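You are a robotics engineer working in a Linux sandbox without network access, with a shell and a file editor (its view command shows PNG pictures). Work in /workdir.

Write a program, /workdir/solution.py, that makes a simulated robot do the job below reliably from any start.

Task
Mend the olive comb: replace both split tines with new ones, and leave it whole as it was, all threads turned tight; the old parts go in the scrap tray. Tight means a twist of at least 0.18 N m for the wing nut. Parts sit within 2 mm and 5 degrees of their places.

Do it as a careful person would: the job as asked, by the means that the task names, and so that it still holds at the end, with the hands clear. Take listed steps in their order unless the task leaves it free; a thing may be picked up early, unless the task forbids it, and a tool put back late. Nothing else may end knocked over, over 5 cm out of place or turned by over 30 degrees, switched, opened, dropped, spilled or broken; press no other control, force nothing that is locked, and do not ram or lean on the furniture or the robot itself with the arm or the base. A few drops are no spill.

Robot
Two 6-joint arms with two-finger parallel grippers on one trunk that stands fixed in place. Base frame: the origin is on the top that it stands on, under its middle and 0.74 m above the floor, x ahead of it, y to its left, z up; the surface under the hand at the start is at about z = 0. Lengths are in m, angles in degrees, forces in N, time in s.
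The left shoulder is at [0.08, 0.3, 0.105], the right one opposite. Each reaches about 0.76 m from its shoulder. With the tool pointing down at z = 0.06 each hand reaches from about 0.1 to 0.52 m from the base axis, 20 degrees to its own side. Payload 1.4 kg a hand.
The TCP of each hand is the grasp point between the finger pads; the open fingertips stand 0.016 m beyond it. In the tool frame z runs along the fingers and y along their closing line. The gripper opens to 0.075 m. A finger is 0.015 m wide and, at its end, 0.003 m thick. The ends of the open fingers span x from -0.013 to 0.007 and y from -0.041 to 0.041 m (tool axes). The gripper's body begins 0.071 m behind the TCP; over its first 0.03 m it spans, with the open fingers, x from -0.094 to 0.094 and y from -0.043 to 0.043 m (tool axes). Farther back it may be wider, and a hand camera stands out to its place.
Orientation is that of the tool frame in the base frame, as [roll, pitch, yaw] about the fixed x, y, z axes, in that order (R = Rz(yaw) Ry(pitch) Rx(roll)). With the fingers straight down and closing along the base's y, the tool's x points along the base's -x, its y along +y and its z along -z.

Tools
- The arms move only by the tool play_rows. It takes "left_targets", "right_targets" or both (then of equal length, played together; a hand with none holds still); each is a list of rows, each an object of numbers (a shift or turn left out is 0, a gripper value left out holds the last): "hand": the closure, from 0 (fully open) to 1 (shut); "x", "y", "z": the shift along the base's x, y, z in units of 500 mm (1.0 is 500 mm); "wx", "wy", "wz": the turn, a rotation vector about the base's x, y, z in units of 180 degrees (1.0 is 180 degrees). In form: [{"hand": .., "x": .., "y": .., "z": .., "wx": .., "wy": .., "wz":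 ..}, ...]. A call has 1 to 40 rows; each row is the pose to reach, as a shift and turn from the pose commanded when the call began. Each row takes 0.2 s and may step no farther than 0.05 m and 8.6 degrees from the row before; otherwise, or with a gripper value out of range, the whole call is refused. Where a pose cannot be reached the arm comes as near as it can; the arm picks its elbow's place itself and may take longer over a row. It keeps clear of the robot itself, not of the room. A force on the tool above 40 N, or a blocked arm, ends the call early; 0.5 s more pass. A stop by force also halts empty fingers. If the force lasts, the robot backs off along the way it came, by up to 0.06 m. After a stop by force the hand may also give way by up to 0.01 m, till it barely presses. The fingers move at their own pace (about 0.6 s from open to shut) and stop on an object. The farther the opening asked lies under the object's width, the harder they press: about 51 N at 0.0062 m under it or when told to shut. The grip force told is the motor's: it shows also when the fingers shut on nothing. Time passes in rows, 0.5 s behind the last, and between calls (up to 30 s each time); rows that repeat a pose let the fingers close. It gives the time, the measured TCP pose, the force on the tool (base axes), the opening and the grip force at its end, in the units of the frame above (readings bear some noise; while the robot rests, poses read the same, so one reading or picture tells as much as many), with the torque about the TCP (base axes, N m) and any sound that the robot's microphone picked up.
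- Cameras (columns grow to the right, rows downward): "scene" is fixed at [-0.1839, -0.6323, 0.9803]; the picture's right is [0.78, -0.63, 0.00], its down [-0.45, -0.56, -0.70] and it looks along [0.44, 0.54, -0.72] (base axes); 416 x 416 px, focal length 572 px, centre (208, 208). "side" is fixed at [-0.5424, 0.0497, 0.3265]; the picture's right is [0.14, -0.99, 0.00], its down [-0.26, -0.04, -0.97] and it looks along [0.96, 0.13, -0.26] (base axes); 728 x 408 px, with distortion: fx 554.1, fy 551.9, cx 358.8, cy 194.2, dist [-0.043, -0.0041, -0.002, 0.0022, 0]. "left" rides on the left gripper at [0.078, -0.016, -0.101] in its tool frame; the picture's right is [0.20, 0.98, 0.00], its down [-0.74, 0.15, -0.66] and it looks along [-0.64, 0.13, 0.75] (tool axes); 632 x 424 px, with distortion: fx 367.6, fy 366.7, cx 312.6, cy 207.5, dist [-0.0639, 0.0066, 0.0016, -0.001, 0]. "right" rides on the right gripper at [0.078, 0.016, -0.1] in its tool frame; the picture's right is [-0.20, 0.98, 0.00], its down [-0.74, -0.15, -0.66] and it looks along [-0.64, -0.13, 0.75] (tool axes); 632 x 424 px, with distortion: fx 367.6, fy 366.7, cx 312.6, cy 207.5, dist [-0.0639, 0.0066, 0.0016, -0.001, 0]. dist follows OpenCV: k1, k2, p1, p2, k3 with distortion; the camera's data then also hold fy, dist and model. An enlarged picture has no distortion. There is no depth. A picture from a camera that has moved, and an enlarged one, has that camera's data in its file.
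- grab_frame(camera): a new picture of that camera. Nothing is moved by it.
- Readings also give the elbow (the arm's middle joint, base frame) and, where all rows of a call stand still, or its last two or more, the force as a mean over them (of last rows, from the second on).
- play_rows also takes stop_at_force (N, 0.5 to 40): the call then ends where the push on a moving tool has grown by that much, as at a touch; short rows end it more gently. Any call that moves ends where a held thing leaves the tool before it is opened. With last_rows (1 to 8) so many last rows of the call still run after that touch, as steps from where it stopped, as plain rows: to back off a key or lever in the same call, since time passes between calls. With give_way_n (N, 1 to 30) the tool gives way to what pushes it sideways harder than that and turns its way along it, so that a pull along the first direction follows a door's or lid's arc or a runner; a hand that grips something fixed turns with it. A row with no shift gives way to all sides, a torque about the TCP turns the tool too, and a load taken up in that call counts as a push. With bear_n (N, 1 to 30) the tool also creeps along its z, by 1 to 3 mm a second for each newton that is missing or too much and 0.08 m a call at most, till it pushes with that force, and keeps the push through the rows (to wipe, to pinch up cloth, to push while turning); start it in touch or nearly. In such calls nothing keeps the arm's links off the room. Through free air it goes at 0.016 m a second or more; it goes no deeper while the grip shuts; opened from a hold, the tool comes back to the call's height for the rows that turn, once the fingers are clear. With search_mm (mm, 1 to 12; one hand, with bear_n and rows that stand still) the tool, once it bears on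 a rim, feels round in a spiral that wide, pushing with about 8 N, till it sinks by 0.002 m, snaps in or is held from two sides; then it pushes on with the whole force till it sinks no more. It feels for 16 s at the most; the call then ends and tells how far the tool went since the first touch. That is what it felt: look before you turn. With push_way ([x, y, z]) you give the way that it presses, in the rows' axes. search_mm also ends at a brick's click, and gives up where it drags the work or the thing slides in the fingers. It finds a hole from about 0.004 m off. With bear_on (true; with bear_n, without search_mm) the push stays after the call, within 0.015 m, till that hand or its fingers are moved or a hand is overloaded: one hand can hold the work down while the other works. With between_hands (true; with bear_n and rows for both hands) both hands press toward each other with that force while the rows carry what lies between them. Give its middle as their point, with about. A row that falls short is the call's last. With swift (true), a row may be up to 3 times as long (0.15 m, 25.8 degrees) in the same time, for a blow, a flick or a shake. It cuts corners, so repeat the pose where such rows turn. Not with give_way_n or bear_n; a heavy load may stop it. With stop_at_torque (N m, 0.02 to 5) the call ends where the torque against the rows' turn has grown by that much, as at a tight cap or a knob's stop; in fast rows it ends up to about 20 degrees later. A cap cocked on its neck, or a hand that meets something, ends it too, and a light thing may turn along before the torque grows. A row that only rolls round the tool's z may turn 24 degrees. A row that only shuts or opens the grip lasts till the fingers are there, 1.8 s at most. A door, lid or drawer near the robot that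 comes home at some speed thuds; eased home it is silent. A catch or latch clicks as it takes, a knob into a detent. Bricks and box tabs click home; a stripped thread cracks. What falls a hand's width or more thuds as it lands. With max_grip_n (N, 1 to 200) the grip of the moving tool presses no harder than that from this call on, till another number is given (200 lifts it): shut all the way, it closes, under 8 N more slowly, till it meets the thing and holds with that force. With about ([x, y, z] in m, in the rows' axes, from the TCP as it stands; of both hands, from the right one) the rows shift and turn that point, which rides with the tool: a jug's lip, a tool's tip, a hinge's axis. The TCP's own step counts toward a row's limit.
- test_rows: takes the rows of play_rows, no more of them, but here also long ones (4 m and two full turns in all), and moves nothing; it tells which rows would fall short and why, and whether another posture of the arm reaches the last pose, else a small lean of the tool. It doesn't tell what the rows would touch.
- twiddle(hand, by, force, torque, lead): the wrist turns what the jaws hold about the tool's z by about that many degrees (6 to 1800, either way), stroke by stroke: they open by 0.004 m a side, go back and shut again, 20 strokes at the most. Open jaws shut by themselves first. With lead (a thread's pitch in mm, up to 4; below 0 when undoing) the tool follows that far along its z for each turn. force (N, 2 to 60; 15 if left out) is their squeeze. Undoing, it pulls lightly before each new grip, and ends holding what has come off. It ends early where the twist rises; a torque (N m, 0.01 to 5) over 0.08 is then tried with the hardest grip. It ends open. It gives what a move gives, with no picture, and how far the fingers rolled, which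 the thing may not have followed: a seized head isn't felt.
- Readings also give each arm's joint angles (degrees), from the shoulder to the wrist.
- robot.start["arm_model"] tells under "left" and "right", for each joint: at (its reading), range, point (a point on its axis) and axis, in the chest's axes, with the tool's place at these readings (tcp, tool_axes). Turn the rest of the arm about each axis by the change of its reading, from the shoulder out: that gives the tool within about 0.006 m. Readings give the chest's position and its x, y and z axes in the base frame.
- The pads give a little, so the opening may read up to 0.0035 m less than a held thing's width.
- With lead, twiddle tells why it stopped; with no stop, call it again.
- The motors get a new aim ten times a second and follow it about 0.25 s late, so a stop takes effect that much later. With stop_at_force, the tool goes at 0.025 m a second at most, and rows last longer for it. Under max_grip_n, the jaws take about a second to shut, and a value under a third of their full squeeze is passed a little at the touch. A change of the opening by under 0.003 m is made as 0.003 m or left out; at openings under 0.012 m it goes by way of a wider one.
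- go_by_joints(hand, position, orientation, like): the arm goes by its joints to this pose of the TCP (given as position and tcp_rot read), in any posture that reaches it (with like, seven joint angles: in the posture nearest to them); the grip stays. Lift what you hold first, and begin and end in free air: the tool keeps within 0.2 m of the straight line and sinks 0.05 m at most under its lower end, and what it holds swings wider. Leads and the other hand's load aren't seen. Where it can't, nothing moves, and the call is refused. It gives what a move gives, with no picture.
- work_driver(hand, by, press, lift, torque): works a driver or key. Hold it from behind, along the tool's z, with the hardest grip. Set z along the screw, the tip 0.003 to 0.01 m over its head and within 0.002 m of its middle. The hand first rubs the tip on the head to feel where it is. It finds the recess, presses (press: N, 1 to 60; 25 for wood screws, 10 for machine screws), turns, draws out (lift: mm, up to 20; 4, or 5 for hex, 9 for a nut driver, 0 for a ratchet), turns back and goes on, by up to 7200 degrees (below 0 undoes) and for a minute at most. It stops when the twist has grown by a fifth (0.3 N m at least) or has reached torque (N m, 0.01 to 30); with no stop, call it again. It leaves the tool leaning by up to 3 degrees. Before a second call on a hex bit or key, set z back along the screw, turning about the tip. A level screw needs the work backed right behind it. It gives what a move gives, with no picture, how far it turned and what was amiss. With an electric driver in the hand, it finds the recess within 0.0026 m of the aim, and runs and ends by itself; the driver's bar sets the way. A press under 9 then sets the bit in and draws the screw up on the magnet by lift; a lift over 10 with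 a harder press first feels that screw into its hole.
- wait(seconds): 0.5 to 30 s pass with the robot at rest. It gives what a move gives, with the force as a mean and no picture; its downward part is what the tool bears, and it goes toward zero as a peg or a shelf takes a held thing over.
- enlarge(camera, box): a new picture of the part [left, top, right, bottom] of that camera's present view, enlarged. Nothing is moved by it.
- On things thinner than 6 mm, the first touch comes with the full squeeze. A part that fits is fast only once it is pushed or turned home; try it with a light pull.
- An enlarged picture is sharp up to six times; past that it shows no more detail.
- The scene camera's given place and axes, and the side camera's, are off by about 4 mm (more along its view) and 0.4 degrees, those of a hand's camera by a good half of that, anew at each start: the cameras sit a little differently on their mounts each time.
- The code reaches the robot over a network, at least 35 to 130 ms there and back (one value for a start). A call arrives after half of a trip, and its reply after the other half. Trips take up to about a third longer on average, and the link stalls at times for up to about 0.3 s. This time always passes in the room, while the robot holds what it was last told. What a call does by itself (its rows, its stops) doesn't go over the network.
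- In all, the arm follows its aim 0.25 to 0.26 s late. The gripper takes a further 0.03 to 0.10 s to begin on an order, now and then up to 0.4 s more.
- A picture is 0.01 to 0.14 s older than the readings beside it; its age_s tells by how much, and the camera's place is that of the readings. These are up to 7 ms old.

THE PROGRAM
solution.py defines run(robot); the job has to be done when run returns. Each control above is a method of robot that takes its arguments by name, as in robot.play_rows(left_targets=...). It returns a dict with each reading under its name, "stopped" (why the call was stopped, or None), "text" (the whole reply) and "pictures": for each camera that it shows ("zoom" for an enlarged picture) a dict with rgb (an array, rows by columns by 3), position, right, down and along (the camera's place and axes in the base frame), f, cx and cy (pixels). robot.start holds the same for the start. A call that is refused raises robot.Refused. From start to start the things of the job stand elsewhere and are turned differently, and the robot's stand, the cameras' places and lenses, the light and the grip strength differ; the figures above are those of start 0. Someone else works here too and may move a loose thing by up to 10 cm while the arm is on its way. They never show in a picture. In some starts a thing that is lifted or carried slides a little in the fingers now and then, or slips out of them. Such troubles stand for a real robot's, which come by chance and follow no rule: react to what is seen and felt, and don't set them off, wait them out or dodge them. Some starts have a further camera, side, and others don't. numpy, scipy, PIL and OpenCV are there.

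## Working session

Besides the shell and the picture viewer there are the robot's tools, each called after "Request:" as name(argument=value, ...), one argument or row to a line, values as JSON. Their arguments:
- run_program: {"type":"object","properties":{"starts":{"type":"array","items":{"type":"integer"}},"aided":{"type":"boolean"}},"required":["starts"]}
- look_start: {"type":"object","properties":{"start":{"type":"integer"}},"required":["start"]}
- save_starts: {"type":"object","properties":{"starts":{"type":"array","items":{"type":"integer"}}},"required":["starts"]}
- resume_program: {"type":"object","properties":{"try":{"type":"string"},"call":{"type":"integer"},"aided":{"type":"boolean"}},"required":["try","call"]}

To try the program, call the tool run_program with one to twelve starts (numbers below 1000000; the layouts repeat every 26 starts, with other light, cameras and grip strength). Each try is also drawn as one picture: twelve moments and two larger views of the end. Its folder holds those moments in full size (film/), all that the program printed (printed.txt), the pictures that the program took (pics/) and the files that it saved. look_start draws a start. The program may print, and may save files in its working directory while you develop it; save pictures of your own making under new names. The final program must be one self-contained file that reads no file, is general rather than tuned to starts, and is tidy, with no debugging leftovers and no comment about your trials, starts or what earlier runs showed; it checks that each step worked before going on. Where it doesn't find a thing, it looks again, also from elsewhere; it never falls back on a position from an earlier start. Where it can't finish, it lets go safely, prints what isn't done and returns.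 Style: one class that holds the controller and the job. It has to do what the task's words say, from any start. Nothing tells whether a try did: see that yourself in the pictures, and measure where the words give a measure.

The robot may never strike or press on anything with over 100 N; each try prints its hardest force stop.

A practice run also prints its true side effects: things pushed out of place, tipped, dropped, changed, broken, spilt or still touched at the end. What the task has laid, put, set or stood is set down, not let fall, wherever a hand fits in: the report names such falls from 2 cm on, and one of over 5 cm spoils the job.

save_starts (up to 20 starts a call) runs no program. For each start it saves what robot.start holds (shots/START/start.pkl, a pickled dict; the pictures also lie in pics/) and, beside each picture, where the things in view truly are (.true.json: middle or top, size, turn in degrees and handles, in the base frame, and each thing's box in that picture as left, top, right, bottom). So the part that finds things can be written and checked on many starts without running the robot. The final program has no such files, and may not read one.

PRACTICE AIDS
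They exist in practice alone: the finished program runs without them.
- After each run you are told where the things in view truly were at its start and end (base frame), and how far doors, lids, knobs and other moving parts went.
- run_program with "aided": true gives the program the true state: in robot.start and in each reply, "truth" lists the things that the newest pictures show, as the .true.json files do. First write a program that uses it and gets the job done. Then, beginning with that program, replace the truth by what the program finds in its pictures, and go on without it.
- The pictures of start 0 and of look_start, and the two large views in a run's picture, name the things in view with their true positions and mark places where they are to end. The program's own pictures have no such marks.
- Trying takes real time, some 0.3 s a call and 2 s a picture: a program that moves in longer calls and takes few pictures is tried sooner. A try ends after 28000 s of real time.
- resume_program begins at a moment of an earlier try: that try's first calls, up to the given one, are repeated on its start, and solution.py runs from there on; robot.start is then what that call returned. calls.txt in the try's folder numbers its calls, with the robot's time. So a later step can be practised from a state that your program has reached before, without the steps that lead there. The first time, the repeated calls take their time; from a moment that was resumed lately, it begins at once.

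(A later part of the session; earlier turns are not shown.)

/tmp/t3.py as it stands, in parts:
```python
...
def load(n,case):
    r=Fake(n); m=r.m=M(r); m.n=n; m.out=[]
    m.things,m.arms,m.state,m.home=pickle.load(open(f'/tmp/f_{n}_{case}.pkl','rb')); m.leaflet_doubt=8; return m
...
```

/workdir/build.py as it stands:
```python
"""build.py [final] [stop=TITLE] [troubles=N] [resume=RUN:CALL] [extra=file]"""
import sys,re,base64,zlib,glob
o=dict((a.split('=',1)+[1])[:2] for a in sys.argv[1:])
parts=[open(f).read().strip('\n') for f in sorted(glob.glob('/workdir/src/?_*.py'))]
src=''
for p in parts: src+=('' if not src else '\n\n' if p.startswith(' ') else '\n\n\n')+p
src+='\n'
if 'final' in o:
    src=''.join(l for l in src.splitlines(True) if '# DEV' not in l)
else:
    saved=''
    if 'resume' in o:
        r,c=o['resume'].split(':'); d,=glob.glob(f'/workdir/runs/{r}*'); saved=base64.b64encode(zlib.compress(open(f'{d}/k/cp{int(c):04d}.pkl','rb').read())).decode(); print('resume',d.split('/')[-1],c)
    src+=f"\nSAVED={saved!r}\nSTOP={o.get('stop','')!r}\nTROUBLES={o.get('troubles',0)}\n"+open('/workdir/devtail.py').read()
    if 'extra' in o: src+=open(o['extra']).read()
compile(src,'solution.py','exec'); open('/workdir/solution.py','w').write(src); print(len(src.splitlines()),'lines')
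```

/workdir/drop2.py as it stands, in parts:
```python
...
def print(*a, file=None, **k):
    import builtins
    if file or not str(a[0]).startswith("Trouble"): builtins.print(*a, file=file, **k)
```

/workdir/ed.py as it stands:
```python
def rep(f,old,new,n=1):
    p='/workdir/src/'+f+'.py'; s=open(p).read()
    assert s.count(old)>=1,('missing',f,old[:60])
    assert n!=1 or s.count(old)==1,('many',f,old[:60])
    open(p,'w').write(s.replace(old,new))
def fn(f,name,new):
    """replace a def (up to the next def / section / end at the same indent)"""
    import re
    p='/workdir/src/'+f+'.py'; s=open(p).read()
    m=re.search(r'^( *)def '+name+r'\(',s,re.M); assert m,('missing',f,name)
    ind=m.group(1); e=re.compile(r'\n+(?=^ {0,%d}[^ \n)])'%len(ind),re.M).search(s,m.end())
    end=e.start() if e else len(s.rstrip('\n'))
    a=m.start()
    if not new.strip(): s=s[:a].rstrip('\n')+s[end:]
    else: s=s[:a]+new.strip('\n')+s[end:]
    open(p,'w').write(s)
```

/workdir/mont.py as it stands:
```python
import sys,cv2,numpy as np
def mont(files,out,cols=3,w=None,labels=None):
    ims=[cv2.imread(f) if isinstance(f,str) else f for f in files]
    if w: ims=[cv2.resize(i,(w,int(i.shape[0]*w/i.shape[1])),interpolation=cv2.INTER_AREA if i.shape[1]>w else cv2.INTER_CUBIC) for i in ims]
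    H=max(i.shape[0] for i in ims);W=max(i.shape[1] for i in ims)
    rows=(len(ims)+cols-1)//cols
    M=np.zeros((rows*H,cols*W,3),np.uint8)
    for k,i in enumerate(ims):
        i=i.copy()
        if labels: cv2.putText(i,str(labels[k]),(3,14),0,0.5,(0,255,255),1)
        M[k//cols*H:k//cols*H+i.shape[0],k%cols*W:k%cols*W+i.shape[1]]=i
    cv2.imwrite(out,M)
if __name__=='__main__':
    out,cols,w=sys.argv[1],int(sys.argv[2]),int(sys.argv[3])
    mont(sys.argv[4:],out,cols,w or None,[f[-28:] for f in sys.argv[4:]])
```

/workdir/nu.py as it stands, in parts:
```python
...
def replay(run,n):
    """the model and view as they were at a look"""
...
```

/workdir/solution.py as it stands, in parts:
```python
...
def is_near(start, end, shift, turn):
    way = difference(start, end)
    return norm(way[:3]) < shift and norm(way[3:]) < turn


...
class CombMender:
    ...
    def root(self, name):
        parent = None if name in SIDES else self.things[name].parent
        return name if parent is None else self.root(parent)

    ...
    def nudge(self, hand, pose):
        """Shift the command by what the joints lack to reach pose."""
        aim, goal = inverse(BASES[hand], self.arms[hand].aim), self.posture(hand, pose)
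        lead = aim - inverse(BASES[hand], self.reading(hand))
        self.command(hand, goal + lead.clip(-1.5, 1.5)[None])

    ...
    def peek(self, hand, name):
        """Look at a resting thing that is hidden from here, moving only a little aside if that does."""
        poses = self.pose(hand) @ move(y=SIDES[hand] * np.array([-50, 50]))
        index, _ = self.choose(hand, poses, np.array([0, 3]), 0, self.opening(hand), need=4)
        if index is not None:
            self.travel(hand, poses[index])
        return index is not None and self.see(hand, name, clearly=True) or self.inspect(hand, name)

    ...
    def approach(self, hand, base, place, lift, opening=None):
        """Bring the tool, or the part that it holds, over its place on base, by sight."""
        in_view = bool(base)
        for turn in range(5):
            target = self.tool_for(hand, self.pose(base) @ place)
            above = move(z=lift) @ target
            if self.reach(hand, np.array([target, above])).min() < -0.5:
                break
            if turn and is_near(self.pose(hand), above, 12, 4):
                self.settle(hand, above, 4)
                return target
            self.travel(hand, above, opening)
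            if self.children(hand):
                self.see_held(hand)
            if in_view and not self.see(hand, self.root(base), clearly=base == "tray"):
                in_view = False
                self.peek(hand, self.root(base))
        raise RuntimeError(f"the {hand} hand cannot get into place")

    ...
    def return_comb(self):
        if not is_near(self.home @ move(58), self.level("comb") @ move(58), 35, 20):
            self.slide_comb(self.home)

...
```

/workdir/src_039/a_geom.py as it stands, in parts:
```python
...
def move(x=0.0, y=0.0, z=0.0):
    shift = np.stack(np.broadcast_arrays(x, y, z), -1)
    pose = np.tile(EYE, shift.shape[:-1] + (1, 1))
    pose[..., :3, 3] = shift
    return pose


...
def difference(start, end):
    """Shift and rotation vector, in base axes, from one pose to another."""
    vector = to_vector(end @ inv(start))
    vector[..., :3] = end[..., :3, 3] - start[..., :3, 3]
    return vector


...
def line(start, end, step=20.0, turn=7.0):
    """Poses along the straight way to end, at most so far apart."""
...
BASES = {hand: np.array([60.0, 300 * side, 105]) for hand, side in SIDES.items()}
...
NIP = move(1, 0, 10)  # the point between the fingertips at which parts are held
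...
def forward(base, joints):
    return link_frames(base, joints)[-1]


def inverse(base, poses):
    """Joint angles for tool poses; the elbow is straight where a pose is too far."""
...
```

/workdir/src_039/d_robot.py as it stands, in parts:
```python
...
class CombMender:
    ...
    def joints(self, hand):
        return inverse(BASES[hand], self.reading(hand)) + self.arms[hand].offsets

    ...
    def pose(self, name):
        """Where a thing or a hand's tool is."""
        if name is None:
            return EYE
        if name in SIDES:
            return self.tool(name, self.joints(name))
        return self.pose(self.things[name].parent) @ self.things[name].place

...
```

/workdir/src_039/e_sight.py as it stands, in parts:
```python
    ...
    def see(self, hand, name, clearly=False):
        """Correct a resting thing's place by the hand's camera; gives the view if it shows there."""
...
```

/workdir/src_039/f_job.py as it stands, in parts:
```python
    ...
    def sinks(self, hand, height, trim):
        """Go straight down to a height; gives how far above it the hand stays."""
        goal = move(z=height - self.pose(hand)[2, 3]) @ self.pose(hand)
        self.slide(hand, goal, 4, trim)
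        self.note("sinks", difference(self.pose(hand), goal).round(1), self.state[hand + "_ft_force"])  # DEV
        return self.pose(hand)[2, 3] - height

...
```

View /workdir/v/a.png

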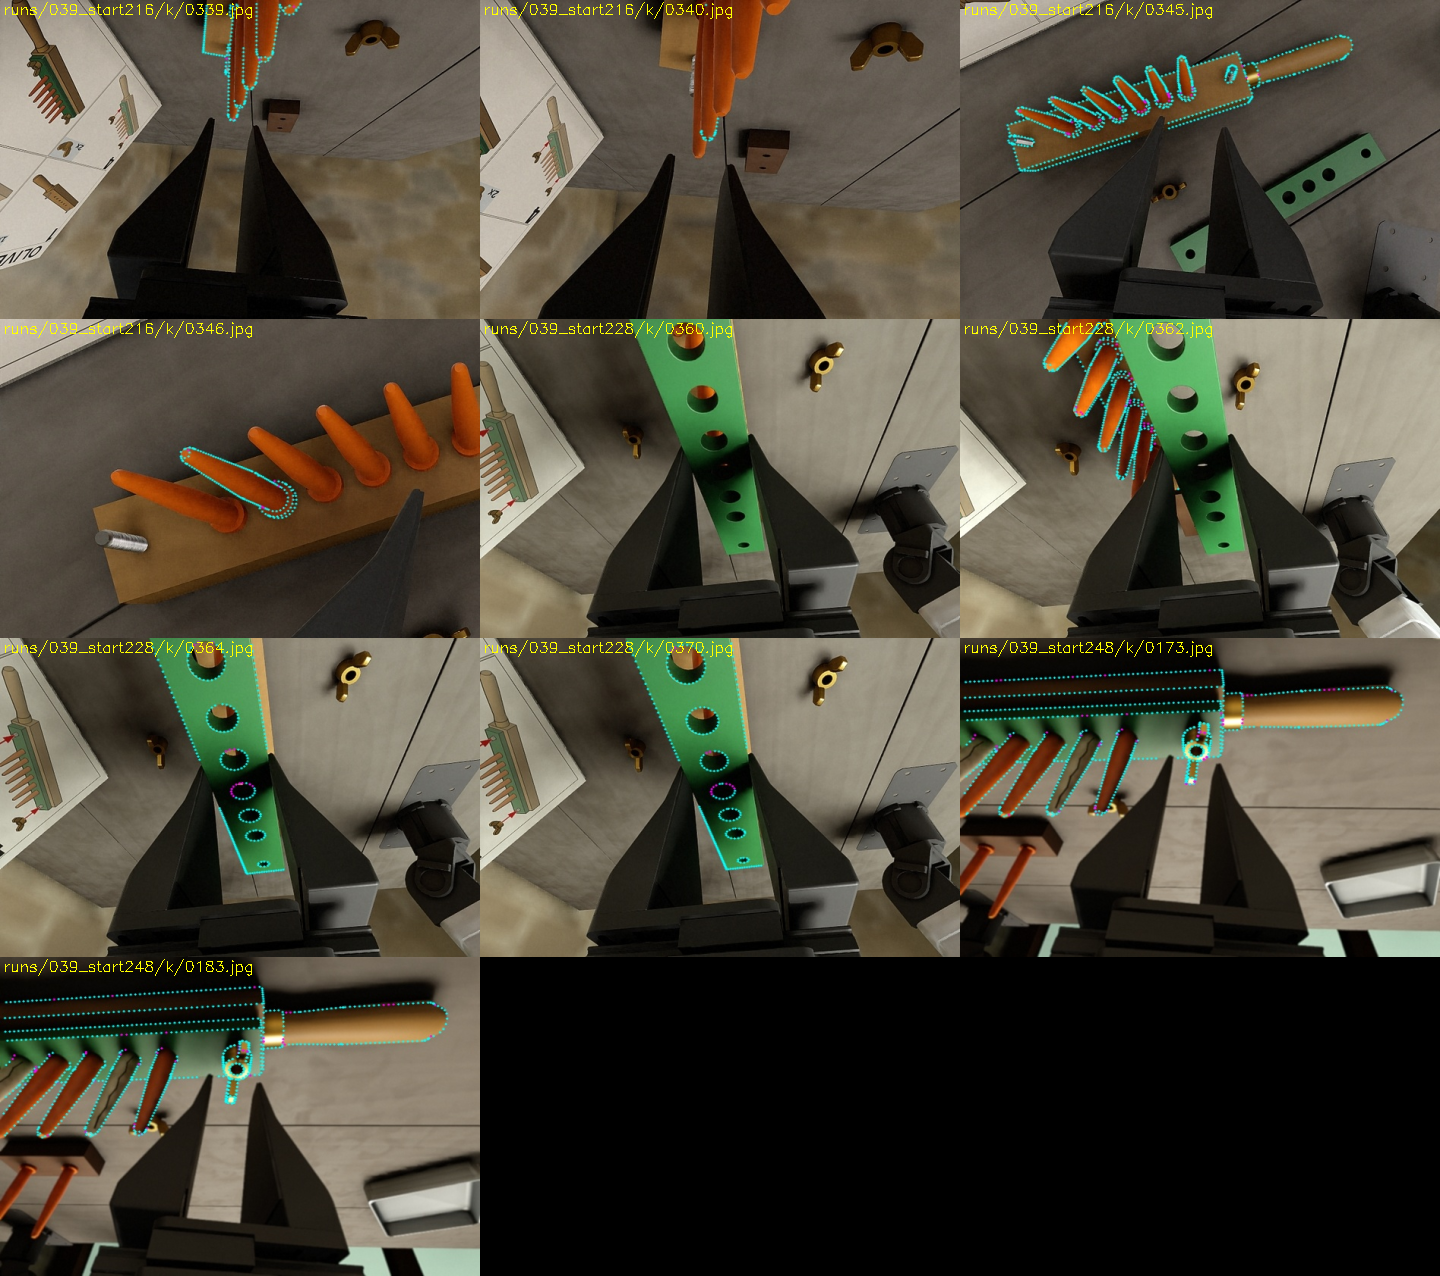

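```bash
cd /workdir && cat src/d_robot.py
```

```text
# --------------------------------------------------------------------------------- the robot

NUTS = ("first nut", "second nut")
SPARES = ("first spare", "second spare")
NUT_NIP, NUT_OPENING, NUT_LIFT = 9, 23, 27
HOLD_DOWN = 25  # N on a nut that is being tightened, so that the comb does not turn with it
TIGHT = 0.37  # N m read at the wrist; about 0.1 of it is the joints' friction and the reading's noise
DIRECTIONS = np.arange(-180, 180, 6.0)


def way_to_hold(turns, opening, widths, grips, rest=EYE, goals=EYE[None], lift=45):
    """A way to hold a kind of part.

    The turns leave the part looking the same. The fingers come with this opening and shut to
    within these widths; grips are the tool's poses on the part, the best first. So held, the part
    is lifted by lift off the table and lies there as in rest; let go as in one of the goals, it
    comes to lie the right way up.
    """
    return Record(turns=turns, opening=opening, widths=widths, grips=list(grips), rest=rest,
                  goals=goals, lift=lift)


def shallow_grips(frame, heights, tilts):
    """Grips on a frame that take it with the very tips of the fingers."""
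    return (frame @ grip_pose(*grid(heights, tilts)) @ move(z=-1.5)).reshape(-1, 4, 4)


TINE_TURNS, HALF_TURNS = spin("z", np.arange(0, 360, 15.0)), spin("z", [0, 180])
BAR_TURNS = np.vstack([HALF_TURNS, HALF_TURNS @ move(z=11.8) @ spin("x", 180)])
ALONG_BAR = move(np.array([[0], [-45], [45]]))
LYING_GRIPS = shallow_grips(EYE, [43, 34, 60], [90, 70, 110, 50, 25, -70, -90, -110])
HANDLING = {
    "tine": way_to_hold(TINE_TURNS, 20, (5, 13.5), [
        *grip_pose(*np.transpose([(66, 10), (66, 20), (66, 0), (64, 30), (66, -15), (58, 40)])),
        *shallow_grips(EYE, [43], [52, 58, 64, -58]), *LYING_GRIPS], LYING),
    "split": way_to_hold(TINE_TURNS, 20, (5, 13.5), [
        *grip_pose(*np.transpose([(60, 52), (43, 50), (62, 40), (64, 28), (66, 12)])),
        *LYING_GRIPS, *shallow_grips(EYE, [43], [58, 125])], LYING),
    "nut": way_to_hold(HALF_TURNS, NUT_OPENING, (13.5, 18), grip_pose(NUT_NIP, [0, 8, 15, 22, 30])),
    "bar": way_to_hold(EYE[None], 48, (30, 36), [
        turn @ grip for grip in grip_pose(7, [0, 8, 15, -10, -20]) for turn in HALF_TURNS]),
}
# The ways to hold a part that has fallen, in the order in which they are tried.
FALLEN = {
    "nut": [way_to_hold(HALF_TURNS, NUT_OPENING, (13.5, 18),
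                        shallow_grips(EYE, [7], [0, 15, -15, 30, -30])),
            way_to_hold(spin("z", [0, 10, -10, 19, -19, 180, 170, -170, 161, -161]), 50, (34, 42),
                        shallow_grips(spin("z", 90), [17], np.arange(-180, 180, 4)),
                        rest=move(z=14) @ spin("x", 122),
                        goals=(move(z=[0, 5, 5, 8, 8, 18, 18, 19, 19])
                               @ spin("x", [0, 28, -28, 20, -20, 30, -30, 36, -36])))],
    "bar": [way_to_hold(BAR_TURNS, 44, (30, 36), shallow_grips(ALONG_BAR, [7], [0, 15, -15]), lift=84),
            way_to_hold(BAR_TURNS, 26, (9, 14),
                        shallow_grips(ALONG_BAR @ move(z=6) @ spin("x", -90), [10], [0, 15, -15]),
                        rest=move(z=17) @ spin("x", 90),
                        goals=move(z=22) @ spin("x", [55, -55]), lift=84)],
}
FALLEN["tine"] = FALLEN["split"] = [
    way_to_hold(TINE_TURNS, 18, (5, 13.5), LYING_GRIPS, LYING, LYING @ HALF_TURNS, 60)]


class CombMender:
    """Keeps a model of the things on the table, and mends the comb with it.

    A thing's place is given in the frame of its parent: another thing, a hand, or None for the
    table. Its place is None while it has not been found. Steps raise RuntimeError when they fail.
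    """

    def __init__(self, robot):
        self.robot, self.state = robot, robot.start
        self.lenses, self.whites = dict(robot.start["pictures"]), {}
        self.rng = np.random.default_rng(0)
        self.arms = {}
        for hand in SIDES:
            mount = inv(self.reading(hand)) @ camera_pose(self.lenses[hand])
            self.arms[hand] = Record(offsets=np.zeros(6), base=BASES[hand], given_mount=mount,
                                     mount=mount, aim=self.reading(hand), aim_known=False,
                                     lag=LAG, sag=np.zeros(6), lead=np.zeros(6), calibrated=False,
                                     parked=False, barred=[])
        self.free_space = np.vstack([self.arm_spheres(hand) for hand in SIDES])
        parts = [("leaflet", "leaflet", None, None), ("comb", "body", None, None),
                 ("block", "block", None, None), ("tray", "tray", None, None),
                 ("bar", "bar", "comb", move(z=BAR_SEAT))]
        parts += [(name, "nut", "comb", move(x, 0, NUT_SEAT)) for name, x in zip(NUTS, STUD_PLACES)]
        parts += [(name, "tine", "block", move(x, 0, SPARE_SEAT))
                  for name, x in zip(SPARES, SPARE_PLACES)]
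        parts += [(f"tine {number}", "tine", "comb", move(x, 0, TINE_SEAT))
                  for number, x in enumerate(TINE_PLACES, 1)]
        self.things = {name: Record(kind=kind, parent=parent, place=place, seats={parent: place},
                                    rest=EYE, hold=None)
                       for name, kind, parent, place in parts}
        self.orange, self.split, self.lost = {}, {}, {}
        self.home, self.leaflet_doubt = None, 20

    # ---- the model

    def reading(self, hand):
        pose = move(*np.array(self.state[hand + "_position"]) * 1000)
        pose[:3, :3] = Rotation.from_euler("xyz", self.state[hand + "_tcp_rot"], True).as_matrix()
        return pose

    def joints(self, hand):
        return inverse(BASES[hand], self.reading(hand)) + self.arms[hand].offsets

    def posture(self, hand, poses):
        return inverse(self.arms[hand].base, poses)

    def tool(self, hand, joints):
        return forward(self.arms[hand].base, joints)

    def room(self, hand, joints):
        return joint_room(joints - self.arms[hand].offsets)

    def reach(self, hand, poses):
        return self.room(hand, self.posture(hand, poses))

    def opening(self, hand):
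        return self.state[hand + "_gripper_width"] * 1000

    def pose(self, name):
        """Where a thing or a hand's tool is."""
        if name is None:
            return EYE
        if name in SIDES:
            return self.tool(name, self.joints(name))
        return self.pose(self.things[name].parent) @ self.things[name].place

    def level(self, name):
        """A standing thing's pose without the small lean and height that the arm's errors lend it."""
        root = self.things[self.root(name)]
        return flatten(root.place @ inv(root.rest)) @ root.rest @ inv(root.place) @ self.pose(name)

    def attach(self, name, parent, pose):
        self.things[name].parent, self.things[name].place = parent, inv(self.pose(parent)) @ pose

    def put(self, name, parent, place):
        """Note a part's place on a parent; on the table, it then rests in just that attitude."""
        thing = self.things[name]
        thing.parent, thing.place, thing.rest = parent, place, inv(flatten(place)) @ place

    def handling(self, name):
        return self.things[name].hold or HANDLING[self.things[name].kind]

    def children(self, name):
        return [child for child, thing in self.things.items() if thing.parent == name]

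    def family(self, name):
        return [name] + [part for child in self.children(name) for part in self.family(child)]

    def root(self, name):
        parent = None if name in SIDES else self.things[name].parent
        return name if parent is None else self.root(parent)

    def shape(self, name):
        return SHAPES[self.things[name].kind]

    def known(self):
        """The things that stand somewhere known and are not in a hand."""
        return [name for name in self.things if self.root(name) not in SIDES
                and self.things[self.root(name)].place is not None]

    def corners(self, name):
        points = np.vstack([solid.starts for solid in self.shape(name).solids])
        return apply(self.pose(name), points)

    def spheres(self, hand, joints, opening, loaded=True):
        """Middles and radii of spheres on the arm, with the hand and its load last."""
        last = [hand_spheres(hand, round(opening))]
        for name in self.children(hand) if loaded else ():
            last.append(moved(self.things[name].place, self.shape(name).spheres))
        groups = LINK_SPHERES + [np.vstack(last)]
        points = [apply(frame, group[:, :3])
                  for frame, group in zip(link_frames(self.arms[hand].base, joints), groups)]
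        return np.concatenate(points, -2), np.concatenate([group[:, 3] for group in groups])

    def arm_spheres(self, hand):
        return np.column_stack(self.spheres(hand, self.joints(hand), self.opening(hand), False))

    # ---- planning

    def walls(self):
        """Directions and distances of the nearest walls there may be behind and beside the leaflet."""
        angles = np.array([72, 90, 108, -15, 15, 165, 195])
        ways = spin("z", yaw_of(self.pose("leaflet")) + angles)[:, :3, 0].T
        margins = np.where(np.abs(angles - 90) < 45, 20, 150)
        limits = [(self.free_space[:, :3] @ ways + self.free_space[:, 3:]).max(0) + margins]
        for name in set(self.children(None)) & set(self.known()):
            limits.append((self.corners(name) @ ways).max(0) + (25 if name == "leaflet" else 110))
        return ways, np.max(limits, 0)

    def gaps(self, points, radii, skip=()):
        """For each set of spheres, its least distance from the things, the pole and the walls."""
        known, spheres = self.known(), numbered(points, radii)
        least = np.full(len(points), float(FAR))
        lower_gaps(least, spheres, FIXTURES)
        for root in set(self.children(None)) & set(known):
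            origin, local = inv(self.pose(root)), moved(inv(self.pose(root)), spheres)
            local[:, 3] += self.leaflet_doubt if root == "leaflet" else 0
            if self.children(root):
                local = local[near_boxes(local, np.vstack([self.shape(root).boxes, LOAD_SPACE]))]
            for name in set(self.family(root)) - set(skip):
                lower_gaps(least, moved(inv(origin @ self.pose(name)), local), self.shape(name).boxes)
        if "leaflet" in known:
            ways, limits = self.walls()
            large = radii > 8
            room = limits - points[:, large] @ ways - radii[large, None]
            least = np.minimum(least, room.min((1, 2), initial=FAR))
        return least

    def clearance(self, hand, joints, opening, skip=(), loaded=True):
        """For each posture, the arm's least distance from anything."""
        points, radii = self.spheres(hand, joints, opening, loaded)
        base, wrist = len(LINK_SPHERES[0]), sum(map(len, LINK_SPHERES[:4]))
        least = self.gaps(points[:, base:], radii[base:], skip)
        unknown = {"comb", "block"} - set(self.known())
        # The fingertips may brush the table; the rest of the hand keeps off it.
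        heights = (points[..., 2] - np.where(radii > 2, radii + 2, -4.5))[:, wrist:] - 110 * bool(unknown)
        barred = [joint_distance(joints, posture) - 35 for posture in self.arms[hand].barred]
        least = np.min([least, heights.min(1), own_gaps(hand, joints), *barred], 0)
        for other in SIDES:
            if other != hand and self.arms[other].parked:
                boxes = np.insert(self.arm_spheres(other), [3, 3, 3], 0, 1)
                lower_gaps(least, numbered(points[:, radii > 2], radii[radii > 2] + 20),
                           boxes[boxes[:, 6] > 8])
        return least

    def choose(self, hand, poses, costs, lift, opening, shut=None, skip=(), need=1.5, margin=0):
        """Index and cost of the best tool pose that the hand can reach from lift above it."""
        heights = np.linspace(0, lift, int(lift / 30) + 2) if lift else np.zeros(1)
        joints = self.posture(hand, move(z=heights)[:, None] @ poses)
        room = self.room(hand, joints).min(0)
        reached = (room > 1.5 + margin) & (lowest_point(hand, poses) > -4)
        costs = np.where(reached, costs + 20 / (np.abs(room) + 3), np.inf)
        order, best = np.argsort(costs)[:np.isfinite(costs).sum()], (None, np.inf)
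        for rank, chunk in enumerate(np.split(order[:1500], [12, 24, 48, 96, 200, 400, 700, 1100])):
            if not len(chunk) or costs[chunk[0]] + 1 + rank ** 2 / 3 > best[1]:
                break
            gaps = self.clearance(hand, joints[:, chunk].reshape(-1, 6), opening, skip, False)
            gaps = gaps.reshape(len(heights), -1).min(0)
            totals = np.where(gaps > need, costs[chunk] + 12 / (np.abs(gaps) + 1), np.inf)
            if shut and totals.min() < best[1]:
                totals[self.clearance(hand, joints[0, chunk], shut, skip, False) < need - 1] = np.inf
            if totals.min() < best[1]:
                best = chunk[totals.argmin()], totals.min()
        return best

    def route(self, hand, goal, opening):
        """Postures to pass through on a free way to goal."""
        start = self.joints(hand)
        nodes = ends = np.array([start, goal])
        at_ends = self.clearance(hand, ends, opening)
        raised = self.posture(hand, move(z=[[60], [120], [180]]) @ self.tool(hand, ends)).reshape(-1, 6)

        def free(joints):
            away = joint_distance(joints[:, None], ends)
            need = np.minimum((at_ends - 1.5 + away * wide / 175).min(1), wide)
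            return self.clearance(hand, joints, opening) > need

        @lru_cache(None)
        def linked(i, j):
            return free(joint_line(nodes[i], nodes[j], 10)).all()

        for count, wide in ((0, 18), (150, 18), (20, 14), (300, 12), (40, 8), (600, 8)):
            linked.cache_clear()
            if count:
                between = start + self.rng.uniform(-0.3, 1.3, (count, 1)).clip(0, 1) * (goal - start)
                size = self.rng.uniform(0.1, 1, (count, 1))
                shifts = size * self.rng.normal([0, 0, 70], [70, 70, 50], (count, 3))
                tries = self.posture(hand, move(*shifts.T) @ self.tool(hand, between))
                tries += size ** 2 * self.rng.normal(0, [8, 5, 5, 12, 8, 25], (count, 6))
                tries = np.vstack([tries, raised]).clip(LOWEST + 6, HIGHEST - 6)
                tries = tries[self.room(hand, tries) > 2]
                nodes = np.vstack([ends, tries[free(tries)]])
            path = shortest_path(joint_distance(nodes[:, None], nodes) ** 1.6 + 200, linked)
            if path:
                return nodes[path]
        raise RuntimeError(f"no free way for the {hand} arm")

    # ---- moving

    def send(self, hand, aims, openings=None):
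        """Command the tool, a row for each pose as the motors would read it."""
        arm = self.arms[hand]
        self.restore_aim(hand)
        openings = np.broadcast_to(np.nan if openings is None else openings, len(aims))
        for first in range(0, len(aims), 40):
            chunk = aims[first:first + 40]
            steps = difference(arm.aim, chunk) / [500, 500, 500, 180, 180, 180]
            rows = [dict(zip(("x", "y", "z", "wx", "wy", "wz"), step.tolist())) for step in steps]
            for row, opening in zip(rows, openings[first:]):
                if np.isfinite(opening):
                    row["hand"] = float(1 - opening / WIDEST)
            strides = difference(np.concatenate([[arm.aim], chunk[:-1]]), chunk)
            swift = bool(norm(strides[:, :3], axis=1).max() > 48
                         or norm(strides[:, 3:], axis=1).max() > 8.4)
            self.state = self.robot.play_rows(**{hand + "_targets": rows}, swift=swift)
            arm.aim, arm.parked = chunk[-1], False
            if self.state["stopped"] or "out of reach" in self.state["text"]:
                arm.aim, arm.aim_known = self.reading(hand), False
                if "meet the robot" in self.state["text"]:
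                    arm.barred.append(self.joints(hand))
                    raise RuntimeError(f"the {hand} arm comes too near the robot's body")
                if self.state["stopped"] or len(aims) > 1:
                    raise RuntimeError(f"the {hand} arm fell short: {self.state['stopped']}")

    def command(self, hand, joints, openings=None):
        motors = (joints - self.arms[hand].offsets).clip(LOWEST, HIGHEST)
        self.send(hand, forward(BASES[hand], motors), openings)

    def play(self, hand, way, openings=None, press=0.0, trim=0.0):
        """Move through postures, leading each joint by its lag and by what it takes to press."""
        arm, leads = self.arms[hand], []
        for change in np.diff(way, axis=0, prepend=[self.joints(hand)]):
            arm.lead = np.clip(arm.lead + 2 * change, -arm.lag, arm.lag)
            leads.append(arm.lead + arm.sag)
        self.command(hand, way + leads + np.reshape(press, (-1, 1)) * strain(way) + trim, openings)

    def follow(self, hand, poses, openings=None, press=0.0, trim=0.0):
        self.play(hand, self.posture(hand, np.asarray(poses)), openings, press, trim)

    def restore_aim(self, hand):
        """Make the robot's commanded pose known again, by commanding the one it stands in."""
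        arm = self.arms[hand]
        if not arm.aim_known:
            motors = inverse(BASES[hand], self.reading(hand)).clip(LOWEST + 0.5, HIGHEST - 0.5)
            aim, arm.aim, arm.aim_known = forward(BASES[hand], motors), self.reading(hand), True
            self.state = self.robot.go_by_joints(
                hand=hand, position=(aim[:3, 3] / 1000).tolist(),
                orientation=Rotation.from_matrix(aim[:3, :3]).as_euler("xyz", True).tolist(),
                like=list(self.state[hand + "_joint angles"]))
            arm.aim = aim

    def back_off(self, hand):
        """Draw the hand away from anything that it may be touching."""
        steps = np.stack(grid([0, -1, 1], [0, -1, 1], [0, 1]), -1)
        shifts = move(*(12 * steps.T / norm(steps, axis=1).clip(1)))
        way = [self.joints(hand)]
        while len(way) < 8:
            tries = self.posture(hand, shifts @ self.tool(hand, way[-1]))
            gaps = self.clearance(hand, tries, self.opening(hand))
            if gaps[0] > -3:
                break
            way.append(tries[(gaps + 10 * self.room(hand, tries).clip(max=0)).argmax()])
        if len(way) > 1:
            self.note("back off", len(way), gaps.max())  # DEV
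            self.play(hand, np.array(way[1:]))

    def travel(self, hand, pose, opening=None):
        """Go to a pose by a free way, and learn the joints' friction from how they arrive."""
        self.back_off(hand)
        nodes = self.route(hand, self.posture(hand, pose), max(opening or 0, self.opening(hand)))
        way = [joint_line(a, b, 55) for a, b in zip(nodes, nodes[1:])]
        self.play(hand, np.vstack(way), opening)
        arm, miss = self.arms[hand], np.clip(nodes[-1] - self.joints(hand), -0.6, 0.6)
        arm.sag = np.clip(arm.sag + 0.1 * miss, -0.5, 0.5)
        arm.lag = np.clip(arm.lag + 0.1 * miss * arm.lead / arm.lag, 0.1, 0.8)

    def slide(self, hand, pose, step=20, trim=0.0):
        self.follow(hand, line(self.pose(hand), pose, step), trim=trim)

    def grip(self, hand, opening):
        self.restore_aim(hand)
        self.send(hand, self.arms[hand].aim[None], opening)

    def nudge(self, hand, pose):
        """Shift the command by what the joints lack to reach pose."""
        aim, goal = inverse(BASES[hand], self.arms[hand].aim), self.posture(hand, pose)
        lead = aim - inverse(BASES[hand], self.reading(hand))
        self.command(hand, goal + lead.clip(-1.5, 1.5)[None])

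    def settle(self, hand, pose, tolerance):
        """Nudge the tool nearer to a pose, without bearing down again on what holds it up."""
        for _ in range(4):
            if is_near(self.pose(hand), pose, tolerance, 1):
                break
            self.nudge(hand, pose)
            pose = move(z=max(self.pose(hand)[2, 3] - pose[2, 3], 0)) @ pose

    def rise(self, hand):
        """Draw the hand straight up, clear of the things on the table, as far as it reaches."""
        poses = move(z=np.arange(0, max(135 - self.pose(hand)[2, 3], 9), 8)) @ self.pose(hand)
        reached = np.cumprod(self.reach(hand, poses[1:]) > -0.5).sum()
        if reached:
            self.slide(hand, poses[reached], 12)

    def park(self, hand, swing=None):
        """Fold the arm up, away from the work or else turned outward by about swing."""
        swings, reaches = grid(np.arange(-60, 91, 10), [215, 250, 285, 320])
        poses = (move(*BASES[hand][:2]) @ spin("z", swings * SIDES[hand]) @ move(reaches)
                 @ spin("z", 180) @ grip_pose(165, 15))
        costs = np.abs(swings - (30 if swing is None else swing)) / 20 + reaches / 50
        for name in {"comb", "block", "tray"} & set(self.known()) if swing is None else ():
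            costs += 25 * np.exp(-norm(poses[:, :2, 3] - self.pose(name)[:2, 3], axis=1) / 150)
        index, _ = self.choose(hand, poses, costs, 0, WIDEST, need=5)
        if index is not None and not is_near(self.pose(hand), poses[index], 20, 10):
            self.travel(hand, poses[index])
        self.arms[hand].parked = True

    def take_up(self, hand):
        """Get the other arm out of the way and this one ready for fine work."""
        for other in SIDES:
            if other != hand and not self.arms[other].parked:
                self.park(other)
        if not self.arms[hand].calibrated:
            self.calibrate(hand)
```

```bash
cd /workdir && cat > t9.py <<'E'
from nu import *
import __main__; __main__.Record=Record
for run,n,rng,hand,name in (('039_start248',173,range(170,188),'left','second nut'),):
    m,v=replay(run,n)
    C=pickle.load(open(f'runs/{run}/calls.pkl','rb'))
    m.see(hand,'comb')
    T=m.pose(name)
    print(type(C),len(C), C[5] if 0 else '')
    for i in rng:
        c=C[i-1] if isinstance(C,list) else C[i]
        r=c[-1]
        if hand+'_position' in r:
            m.state=r
            P=inv(T)@m.pose(hand)
            print(i,c[0],len(c[1].get(hand+'_targets',[])),(P@NIP)[:3,3].round(1),(P[:3,1]).round(2),r[hand+'_ft_force'],r[hand+'_gripper_width'],m.joints(hand).round(1))
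E
python3 t9.py 2>&1 | tail -20
```

```text
<class 'list'> 673 
Traceback (most recent call last):
  File "/workdir/t9.py", line 15, in <module>
    print(i,c[0],len(c[1].get(hand+'_targets',[])),(P@NIP)[:3,3].round(1),(P[:3,1]).round(2),r[hand+'_ft_force'],r[hand+'_gripper_width'],m.joints(hand).round(1))
                     ^^^^^^^^
AttributeError: 'str' object has no attribute 'get'
```

```bash
cd /workdir && grep -n "calls" devtail.py | cut -c1-220; sed -i 's/c\[0\],len(c\[1\].get/c[0],c[1],len(c[2].get/' t9.py; python3 t9.py 2>&1 | tail -20
```

```text
72:    m.note("===== end"); m.flush(); pickle.dump(m.robot.log, open("calls.pkl", "wb"))
<class 'list'> 673 
170 170 play_rows 1 [ 0.2 -0.3  8.7] [-0. -1.  0.] [-1.4, 0.8, -2.1] 0.0229 [-24.2  42.8  58.9  77.3  -5.8  77.8]
171 171 play_rows 1 [ 0.3 -0.6  8.9] [ 0. -1.  0.] [3.9, -1.0, 0.8] 0.0161 [-24.2  42.7  59.   77.2  -5.7  77.7]
172 172 play_rows 28 [ 0.4  1.3 32.9] [-0.   -1.   -0.01] [8.7, -3.2, 2.1] 0.0229 [-24.3  43.7  51.8  84.   -5.8  77.8]
174 174 play_rows 4 [0.3 1.2 5.6] [-0.02 -1.   -0.01] [6.4, -2.8, 2.0] 0.0229 [-24.3  42.9  59.4  77.2  -5.7  78.6]
175 175 play_rows 1 [-0.1  1.4  7.2] [-0.01 -1.   -0.  ] [-3.9, 2.3, -2.6] 0.0229 [-24.3  42.4  59.8  77.   -5.9  78.6]
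176 176 play_rows 1 [-0.4 -2.7 12.5] [-0.01 -1.    0.02] [7.9, -2.6, 2.0] 0.0229 [-24.2  42.2  59.   76.9  -5.9  78.6]
177 177 play_rows 1 [-0.1  2.2 12.6] [-0.01 -1.   -0.  ] [-0.6, -0.1, -0.9] 0.0229 [-24.3  42.2  58.9  78.   -6.   78.6]
178 178 play_rows 1 [-0.4 -0.8 17.5] [-0.02 -1.    0.01] [-4.2, 0.6, -1.1] 0.0229 [-24.2  42.3  57.8  78.5  -6.   78.6]
179 179 play_rows 1 [-0.3 -0.7 18.2] [-0.01 -1.    0.01] [-0.5, 0.4, 2.0] 0.0034 [-24.3  42.3  57.6  78.6  -5.9  78.5]
180 180 play_rows 1 [ 0.1 -0.7 18.2] [-0.01 -1.    0.01] [-1.4, 1.2, -0.8] 0.0136 [-24.3  42.1  57.8  78.5  -5.8  78.5]
181 181 play_rows 5 [-0.7 -3.7 58.4] [-0.02 -1.    0.02] [-5.5, 3.7, -3.2] 0.0136 [-24.3  44.3  44.9  88.5  -5.9  78.9]
182 182 play_rows 2 [-0.4  0.8 31.7] [-0.01 -1.   -0.01] [7.5, -3.1, 0.4] 0.0236 [-24.3  43.8  52.   83.8  -5.9  78.3]
184 184 play_rows 4 [0.8 0.4 5.8] [-0.03 -1.   -0.01] [5.0, -1.8, 2.0] 0.0236 [-24.2  42.7  59.6  77.1  -5.9  79.4]
185 185 play_rows 1 [ 1.4 -0.4 10.2] [-0.02 -1.    0.  ] [7.2, -3.7, 0.4] 0.0236 [-24.1  42.5  59.1  77.5  -5.8  79.3]
186 186 play_rows 1 [ 0.9 -0.8  9.9] [-0.03 -1.    0.01] [4.6, -2.7, 0.7] 0.0161 [-24.1  42.3  59.4  77.1  -5.9  79.4]
187 187 play_rows 29 [ 0.8  1.3 33.8] [-0. -1. -0.] [7.7, -2.4, 1.5] 0.0229 [-24.2  43.4  52.1  83.8  -5.8  78. ]
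```

```bash
cd /workdir && cat > t9.py <<'E'
from nu import *
import __main__; __main__.Record=Record
def rd(r,hand):
    pose = move(*np.array(r[hand + "_position"]) * 1000); pose[:3, :3] = Rotation.from_euler("xyz", r[hand + "_tcp_rot"], True).as_matrix(); return pose
def walk(run):
    C=pickle.load(open(f'{run}/calls.pkl','rb')); aim={}; last=None
    for c in C:
        n,f,a,r=c[0],c[1],c[2],c[-1]
        if f=='go_by_joints':
            p=move(*np.array(a['position'])*1000); p[:3,:3]=Rotation.from_euler('xyz',a['orientation'],True).as_matrix(); aim[a['hand']]=p
        if f=='play_rows':
            hand='left' if 'left_targets' in a else 'right'; rows=a[hand+'_targets']; w=rows[-1]; old=aim[hand]; p=old.copy()
            p[:3,3]+=np.array([w['x'],w['y'],w['z']])*500; p[:3,:3]=Rotation.from_rotvec(np.array([w['wx'],w['wy'],w['wz']])*np.pi).as_matrix()@old[:3,:3]; aim[hand]=p
            yield n,hand,rows,old,p,last,r
        if isinstance(r,dict) and 'left_position' in r: last=r
if __name__=='__main__':
  for n,hand,rows,old,p,last,r in walk('runs/039_start248'):
    if 174<=n<=179: print(n,'cmd',(p-old)[:3,3].round(1),'went',(rd(r,hand)-rd(last,hand))[:3,3].round(1),'aim',inverse(BASES[hand],p).round(2),'lead',(inverse(BASES[hand],p)-inverse(BASES[hand],rd(r,hand))).round(2))
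  for run in sorted(glob.glob('runs/03[89]_*')):
    seq=[];cur=[]
    for n,hand,rows,old,p,last,r in walk(run):
        if len(rows)==1 and 'hand' not in rows[0] and 0<norm((p-old)[:3,3])<8 and abs(difference(old,p)[3:]).max()<3: cur.append(((p-old)[2,3],(rd(r,hand)-rd(last,hand))[2,3]))
        elif cur: seq.append(cur);cur=[]
    print(run[5:],np.bincount([len(s) for s in seq],minlength=5)[1:],'climbs',[round(sum(x[1] for x in s),1) for s in seq if sum(x[1] for x in s)>6])
E
python3 t9.py 2>&1 | sed 's/np.float64//g' | tail -32
```

```text
174 cmd [  2.1  -0.6 -26.1] went [  0.2  -0.2 -27.3] aim [-24.44  41.91  59.41  75.49  -6.17  79.92] lead [-0.12 -0.83  0.25 -0.47 -0.46  0.21]
175 cmd [ 1.  -0.4  3.5] went [-0.3 -0.3  1.6] aim [-24.37  41.6   59.14  75.51  -6.35  79.81] lead [-0.09 -0.66 -0.44 -0.16 -0.4   0.1 ]
176 cmd [ 1.3 -0.1  1.9] went [ 3.7 -1.   5.5] aim [-24.34  41.77  58.46  75.82  -6.3   79.7 ] lead [-0.14 -0.28 -0.26  0.18 -0.33 -0.07]
177 cmd [-2.4  0.9 -0.1] went [-4.5  1.2 -0.1] aim [-24.39  42.19  57.75  77.    -6.23  79.54] lead [-0.13  0.12 -0.93  0.25 -0.18 -0.19]
178 cmd [ 2.1 -0.3  0. ] went [ 2.7 -0.8  5. ] aim [-24.38  42.6   57.06  77.08  -6.07  79.42] lead [-0.15  0.5  -0.44 -0.12 -0.04 -0.37]
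179 cmd [0. 0. 0.] went [-0.1  0.1  0.7] aim [-24.38  42.6   57.06  77.08  -6.07  79.42] lead [-0.12  0.49 -0.28 -0.27 -0.15 -0.25]
038_start208 [28 10  3  8] climbs []
038_start211 [18 10  0  2] climbs []
038_start213 [16  3  2  6] climbs []
038_start215 [25  4  4  7] climbs []
038_start217 [26  9  1  3] climbs []
038_start218 [19  9  2  1] climbs []
038_start220 [31  9  0  6] climbs [(6.2)]
038_start221 [18  1  2  1] climbs []
038_start222 [26  8  7  6] climbs [(6.8)]
038_start224 [28  6  5 11] climbs []
038_start229 [19  2  1  2] climbs []
038_start231 [37 15  3  7] climbs []
039_start209 [21  1  0  1] climbs []
039_start210 [31  2  4 13] climbs []
039_start212 [21 10  2  3] climbs []
039_start214 [27  8  3  6] climbs [(6.7)]
039_start216 [18 13  7 13] climbs []
039_start219 [31 20  2  4] climbs [(6.0)]
039_start223 [25  5  2  5] climbs []
039_start225 [22  9  8  8] climbs [(9.3)]
039_start226 [25  5  4  1] climbs []
039_start227 [19 19  8  6] climbs []
039_start228 [23  7  3 13] climbs [(6.4)]
039_start248 [30 12  8  7] climbs [(12.0), (8.2)]
```

```bash
cd /workdir && cat > t10.py <<'E'
from t9 import *
S=[];J=[]
for run in sorted(glob.glob('runs/03[89]_*')):
    cur=[]
    for n,hand,rows,old,p,last,r in walk(run):
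        if len(rows)==1 and 'hand' not in rows[0] and 0<norm((p-old)[:3,3])<8 and abs(difference(old,p)[3:]).max()<3:
            B=BASES[hand]; a0,a1,q0,q1=(inverse(B,x) for x in (old,p,rd(last,hand),rd(r,hand)))
            g=a1-(a0-q0).clip(-1.5,1.5)
            J.append((g-q0,a0-q0,a1-q0,q1-q0,a1-q1))
            if not cur: goal=forward(B,g); cur=[difference(goal,rd(last,hand))]
            cur.append(difference(goal,rd(r,hand)))
        elif cur: S.append((np.array(cur),len(rows)==1 and rows[0].get('hand')==1));cur=[]
for k in (1,2,3,4):
    A=np.array([s for s,g in S if len(s)==k+1 and g])
    print(k,len(A),'pos mean',norm(A[...,:3],axis=2).mean(0),'p90',np.percentile(norm(A[...,:3],axis=2),90,0),'xy',norm(A[...,:2],axis=2).mean(0),'z',A[...,2].mean(0),'rot',norm(A[...,3:],axis=2).mean(0))
J=np.array(J); pickle.dump(J,open('/tmp/J.pkl','wb'))
im=np.full((600,1200,3),255,np.uint8)
for j in range(6):
    ox,oy=200+400*(j%3),150+300*(j//3)
    cv2.line(im,(ox-190,oy),(ox+190,oy),0); cv2.line(im,(ox,oy-140),(ox,oy+140),0)
    for t in(-2,-1,1,2): cv2.line(im,(ox+90*t,oy-140),(ox+90*t,oy+140),(200,200,200)); cv2.line(im,(ox-190,oy+45*t),(ox+190,oy+45*t),(200,200,200))
    for a,b in zip(J[:,2,j],J[:,3,j]): cv2.circle(im,(int(ox+90*a),int(oy-90*b)),1,(0,0,255),-1)
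cv2.imwrite('v/a.png',im)
E
python3 t10.py
```

```text
1 305 pos mean [2.72 1.32] p90 [4.52 2.22] xy [1.62 0.86] z [-0.5  -0.48] rot [0.68 0.33]
2 178 pos mean [2.73 2.61 1.33] p90 [3.72 3.71 2.45] xy [1.31 1.33 0.75] z [-1.99 -2.    0.03] rot [0.47 0.42 0.29]
3 79 pos mean [2.17 2.58 2.35 1.26] p90 [2.94 3.55 3.36 1.82] xy [1.24 1.19 1.31 0.71] z [-1.3  -2.18 -1.46  0.07] rot [0.3  0.39 0.4  0.25]
4 140 pos mean [2.16 2.36 2.25 2.15 1.67] p90 [3.51 3.45 2.95 3.03 2.76] xy [1.3  1.13 1.01 1.12 0.92] z [-0.09 -1.9  -1.66 -1.28 -0.46] rot [0.33 0.36 0.36 0.35 0.29]
```

View /workdir/v/a.png

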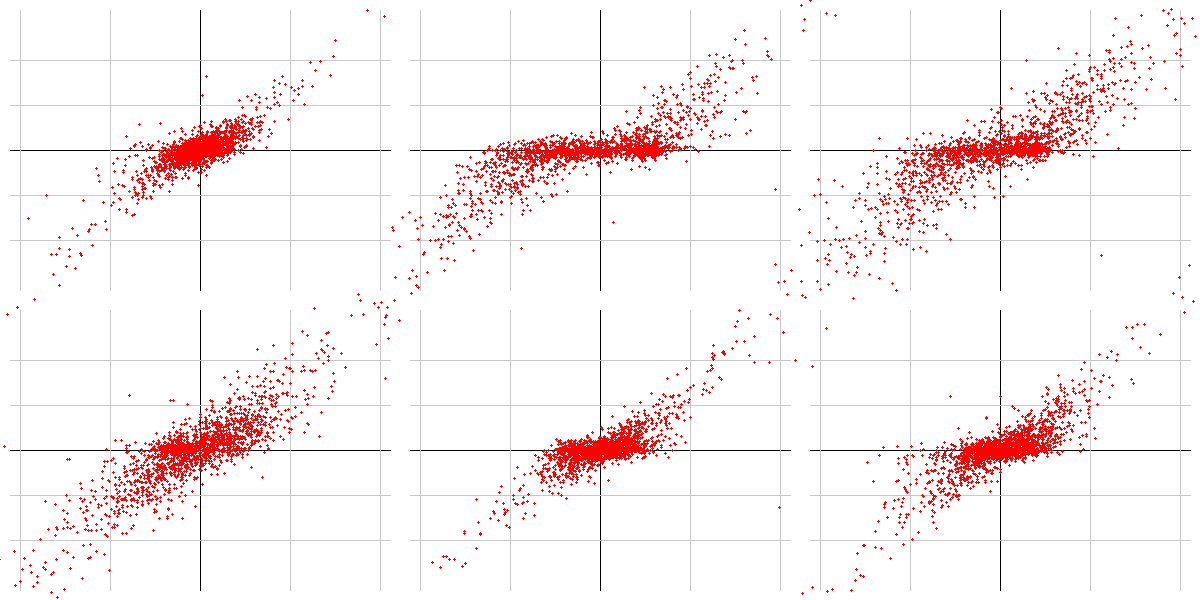

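```bash
cd /workdir && python3 - <<'E'
from ed import *
fn('d_robot','settle','''
    def settle(self, hand, pose, tolerance):
        """Nudge the tool nearer to a pose, without bearing down again on what holds it up."""
        for _ in range(4):
            before = self.pose(hand)
            if is_near(before, pose, tolerance, 1):
                break
            self.nudge(hand, pose)
            held_up = min(before[2, 3], self.pose(hand)[2, 3]) - pose[2, 3]
            pose = move(z=max(held_up, 0)) @ pose
''')
rep('f_job','''        in_view = bool(base)
        for turn in range(5):''','''        mark = base and self.root(base)
        for turn in range(5):''')
rep('f_job','''            if in_view and not self.see(hand, self.root(base), clearly=base == "tray"):
                in_view = False
                self.peek(hand, self.root(base))
''','''            if mark and not self.see(hand, mark, clearly=mark in ("tray", "block")):
                self.peek(hand, mark)
                mark = None
''')
rep('f_job','move(58), 35, 20)','move(58), 28, 17)')
E
python3 build.py final; awk 'length>100{print FNR": "length": "$0}' solution.py | cut -c1-150; python3 - <<'E'
import ast,re,collections
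s=open('/workdir/solution.py').read(); t=ast.parse(s)
names=collections.Counter(re.findall(r'[A-Za-z_]\w*',s))
for n in ast.walk(t):
    if isinstance(n,(ast.FunctionDef,ast.ClassDef)) and names[n.name]<2: print('unused',n.name)
    if isinstance(n,ast.Name) and isinstance(n.ctx,ast.Store) and names[n.id]<2: print('unused var',n.id,n.lineno)
    if isinstance(n,ast.alias) and names[n.asname or n.name]<2: print('unused import',n.name)
    if isinstance(n,ast.FunctionDef):
        loads={x.id for x in ast.walk(n) if isinstance(x,ast.Name) and isinstance(x.ctx,ast.Load)}
        st={x.id for x in ast.walk(n) if isinstance(x,ast.Name) and isinstance(x.ctx,ast.Store)}|{a.arg for a in n.args.args}
        if st-loads-{'_','self'}: print(n.name,st-loads-{'_','self'})
E
grep -n "note(\|keep(\|trouble(\|checkpoint\|DEV\|truth" solution.py
```

```text
2370 lines
338: 101:         cuts = [rectangle(back, front, side * (opening / 2 + inner), side * (opening / 2 + outer), z)
460: 104:     beyond = [np.abs(spheres[:, axis, None] - boxes[:, axis]) - boxes[:, 3 + axis] for axis in range(3)]
728: 101:     """The places on the table, as (x, y, yaw), where probes best match a picture, and the scores."""
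868: 102:         if all(cdist(placed[index], other).min(1).mean() > size ** 0.5 / 2 for other in placed[best]):
881: 102: TIGHT = 0.37  # N m read at the wrist; about 0.1 of it is the joints' friction and the reading's noise
926: 103:     "bar": [way_to_hold(BAR_TURNS, 44, (30, 36), shallow_grips(ALONG_BAR, [7], [0, 15, -15]), lift=84),
1003: 102:         """A standing thing's pose without the small lean and height that the arm's errors lend it."""
1056: 103:         """Directions and distances of the nearest walls there may be behind and beside the leaflet."""
1076: 102:                 lower_gaps(least, moved(inv(origin @ self.pose(name)), local), self.shape(name).boxes)
1091: 106:         heights = (points[..., 2] - np.where(radii > 2, radii + 2, -4.5))[:, wrist:] - 110 * bool(unknown)
1116: 101:                 totals[self.clearance(hand, joints[0, chunk], shut, skip, False) < need - 1] = np.inf
1126: 104:         raised = self.posture(hand, move(z=[[60], [120], [180]]) @ self.tool(hand, ends)).reshape(-1, 6)
1140: 101:                 between = start + self.rng.uniform(-0.3, 1.3, (count, 1)).clip(0, 1) * (goal - start)
1285: 101:         """A view from a camera, enlarged on the ball of this radius round middle if one is given."""
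1290: 104:             pose = self.pose(camera) @ self.arms[camera].mount if camera in SIDES else camera_pose(lens)
1389: 101:         """Correct a resting thing's place by the hand's camera; gives the view if it shows there."""
1411: 103:         """Measure how the part in the hand sits in the fingers; tells whether it could be made out."""
1421: 102:                             + [self.match(view, name, pose @ spin("z", turn), cov) for turn in turns])
1443: 104:         found = self.match(self.look_at(hand, name), name, pose, spread((0.5, 0.5, 3), (1.5, 1.5, 0.5)))
1450: 101:         layers = [colour_layer(view, self.surroundings(view, name, ()), solids[0].material, self.rng)
1497: 102:         """Look for a lost part in its seat, near where it was, and anywhere; tells if it is found."""
1511: 104:                 if found.good and found.count > 150 and found.quality > (0.52 if name in NUTS else 0.6):
1525: 107:                 seen = apply(inv(view.pose) @ self.pose(name), beads((0, 0, 35), (0, 0, 80), 0, 12)[:, :3])
1533: 102:         """A free tool pose from which the hand's camera sees points, unlike the postures to avoid."""
1574: 104:         """Look at a resting thing that is hidden from here, moving only a little aside if that does."""
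1587: 103:             self.travel(hand, self.viewpoint(hand, self.landmarks("comb"), opening, postures), opening)
1897: 103:             if self.sinks(hand, home + studs - 9, trim) < 4.5 and self.sinks(hand, home + 5, trim) < 6:
2011: 103:         """Pull lightly at a gripped nut. If it comes away it stays in the hand, else it is lowered."""
2030: 102:         angles, nut, heading = np.arange(0, angle, -4.0), self.things[name], yaw_of(self.pose("comb"))
2041: 103:             # The fewer readings a mean has, the more it must show. Nothing turns a sliding comb's nut.
2046: 101:         self.attach(name, "comb", self.screw(name, min(angles[step] + dragged, 0)) @ self.pose(name))
2047: 101:         self.follow(hand, self.way_back(name, end, 0 if tight or dragged >= 8 else 180), NUT_OPENING)
2123: 112:             costs = np.where(self.room(hand, joints).min(0) > 2, 0 if self.arms[hand].calibrated else 5, np.inf)
2150: 101:         """Slide the comb as little as it takes for planner(margin) to have a plan, if that helps."""
2167: 101:         """A plan from planner(margin) whose hand is ready; to get one, move the part or the comb."""
2184: 103:         handy = all(plans) and any(self.choose(hand, takes, np.zeros(len(takes)), 90, handling.opening,
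2272: 103:         return self.gaps(spheres[None, :, :3], spheres[:, 3], [name])[0] > 12 and self.plan_carry(name)
2285: 101:         """Find a part that has gone astray, and see to it that it lies free and the right way up."""
2293: 104:                 print(f"Perhaps not scrapped: split {name} shows neither in the tray nor on the table.")
unused __init__
tighten {'nut'}
```

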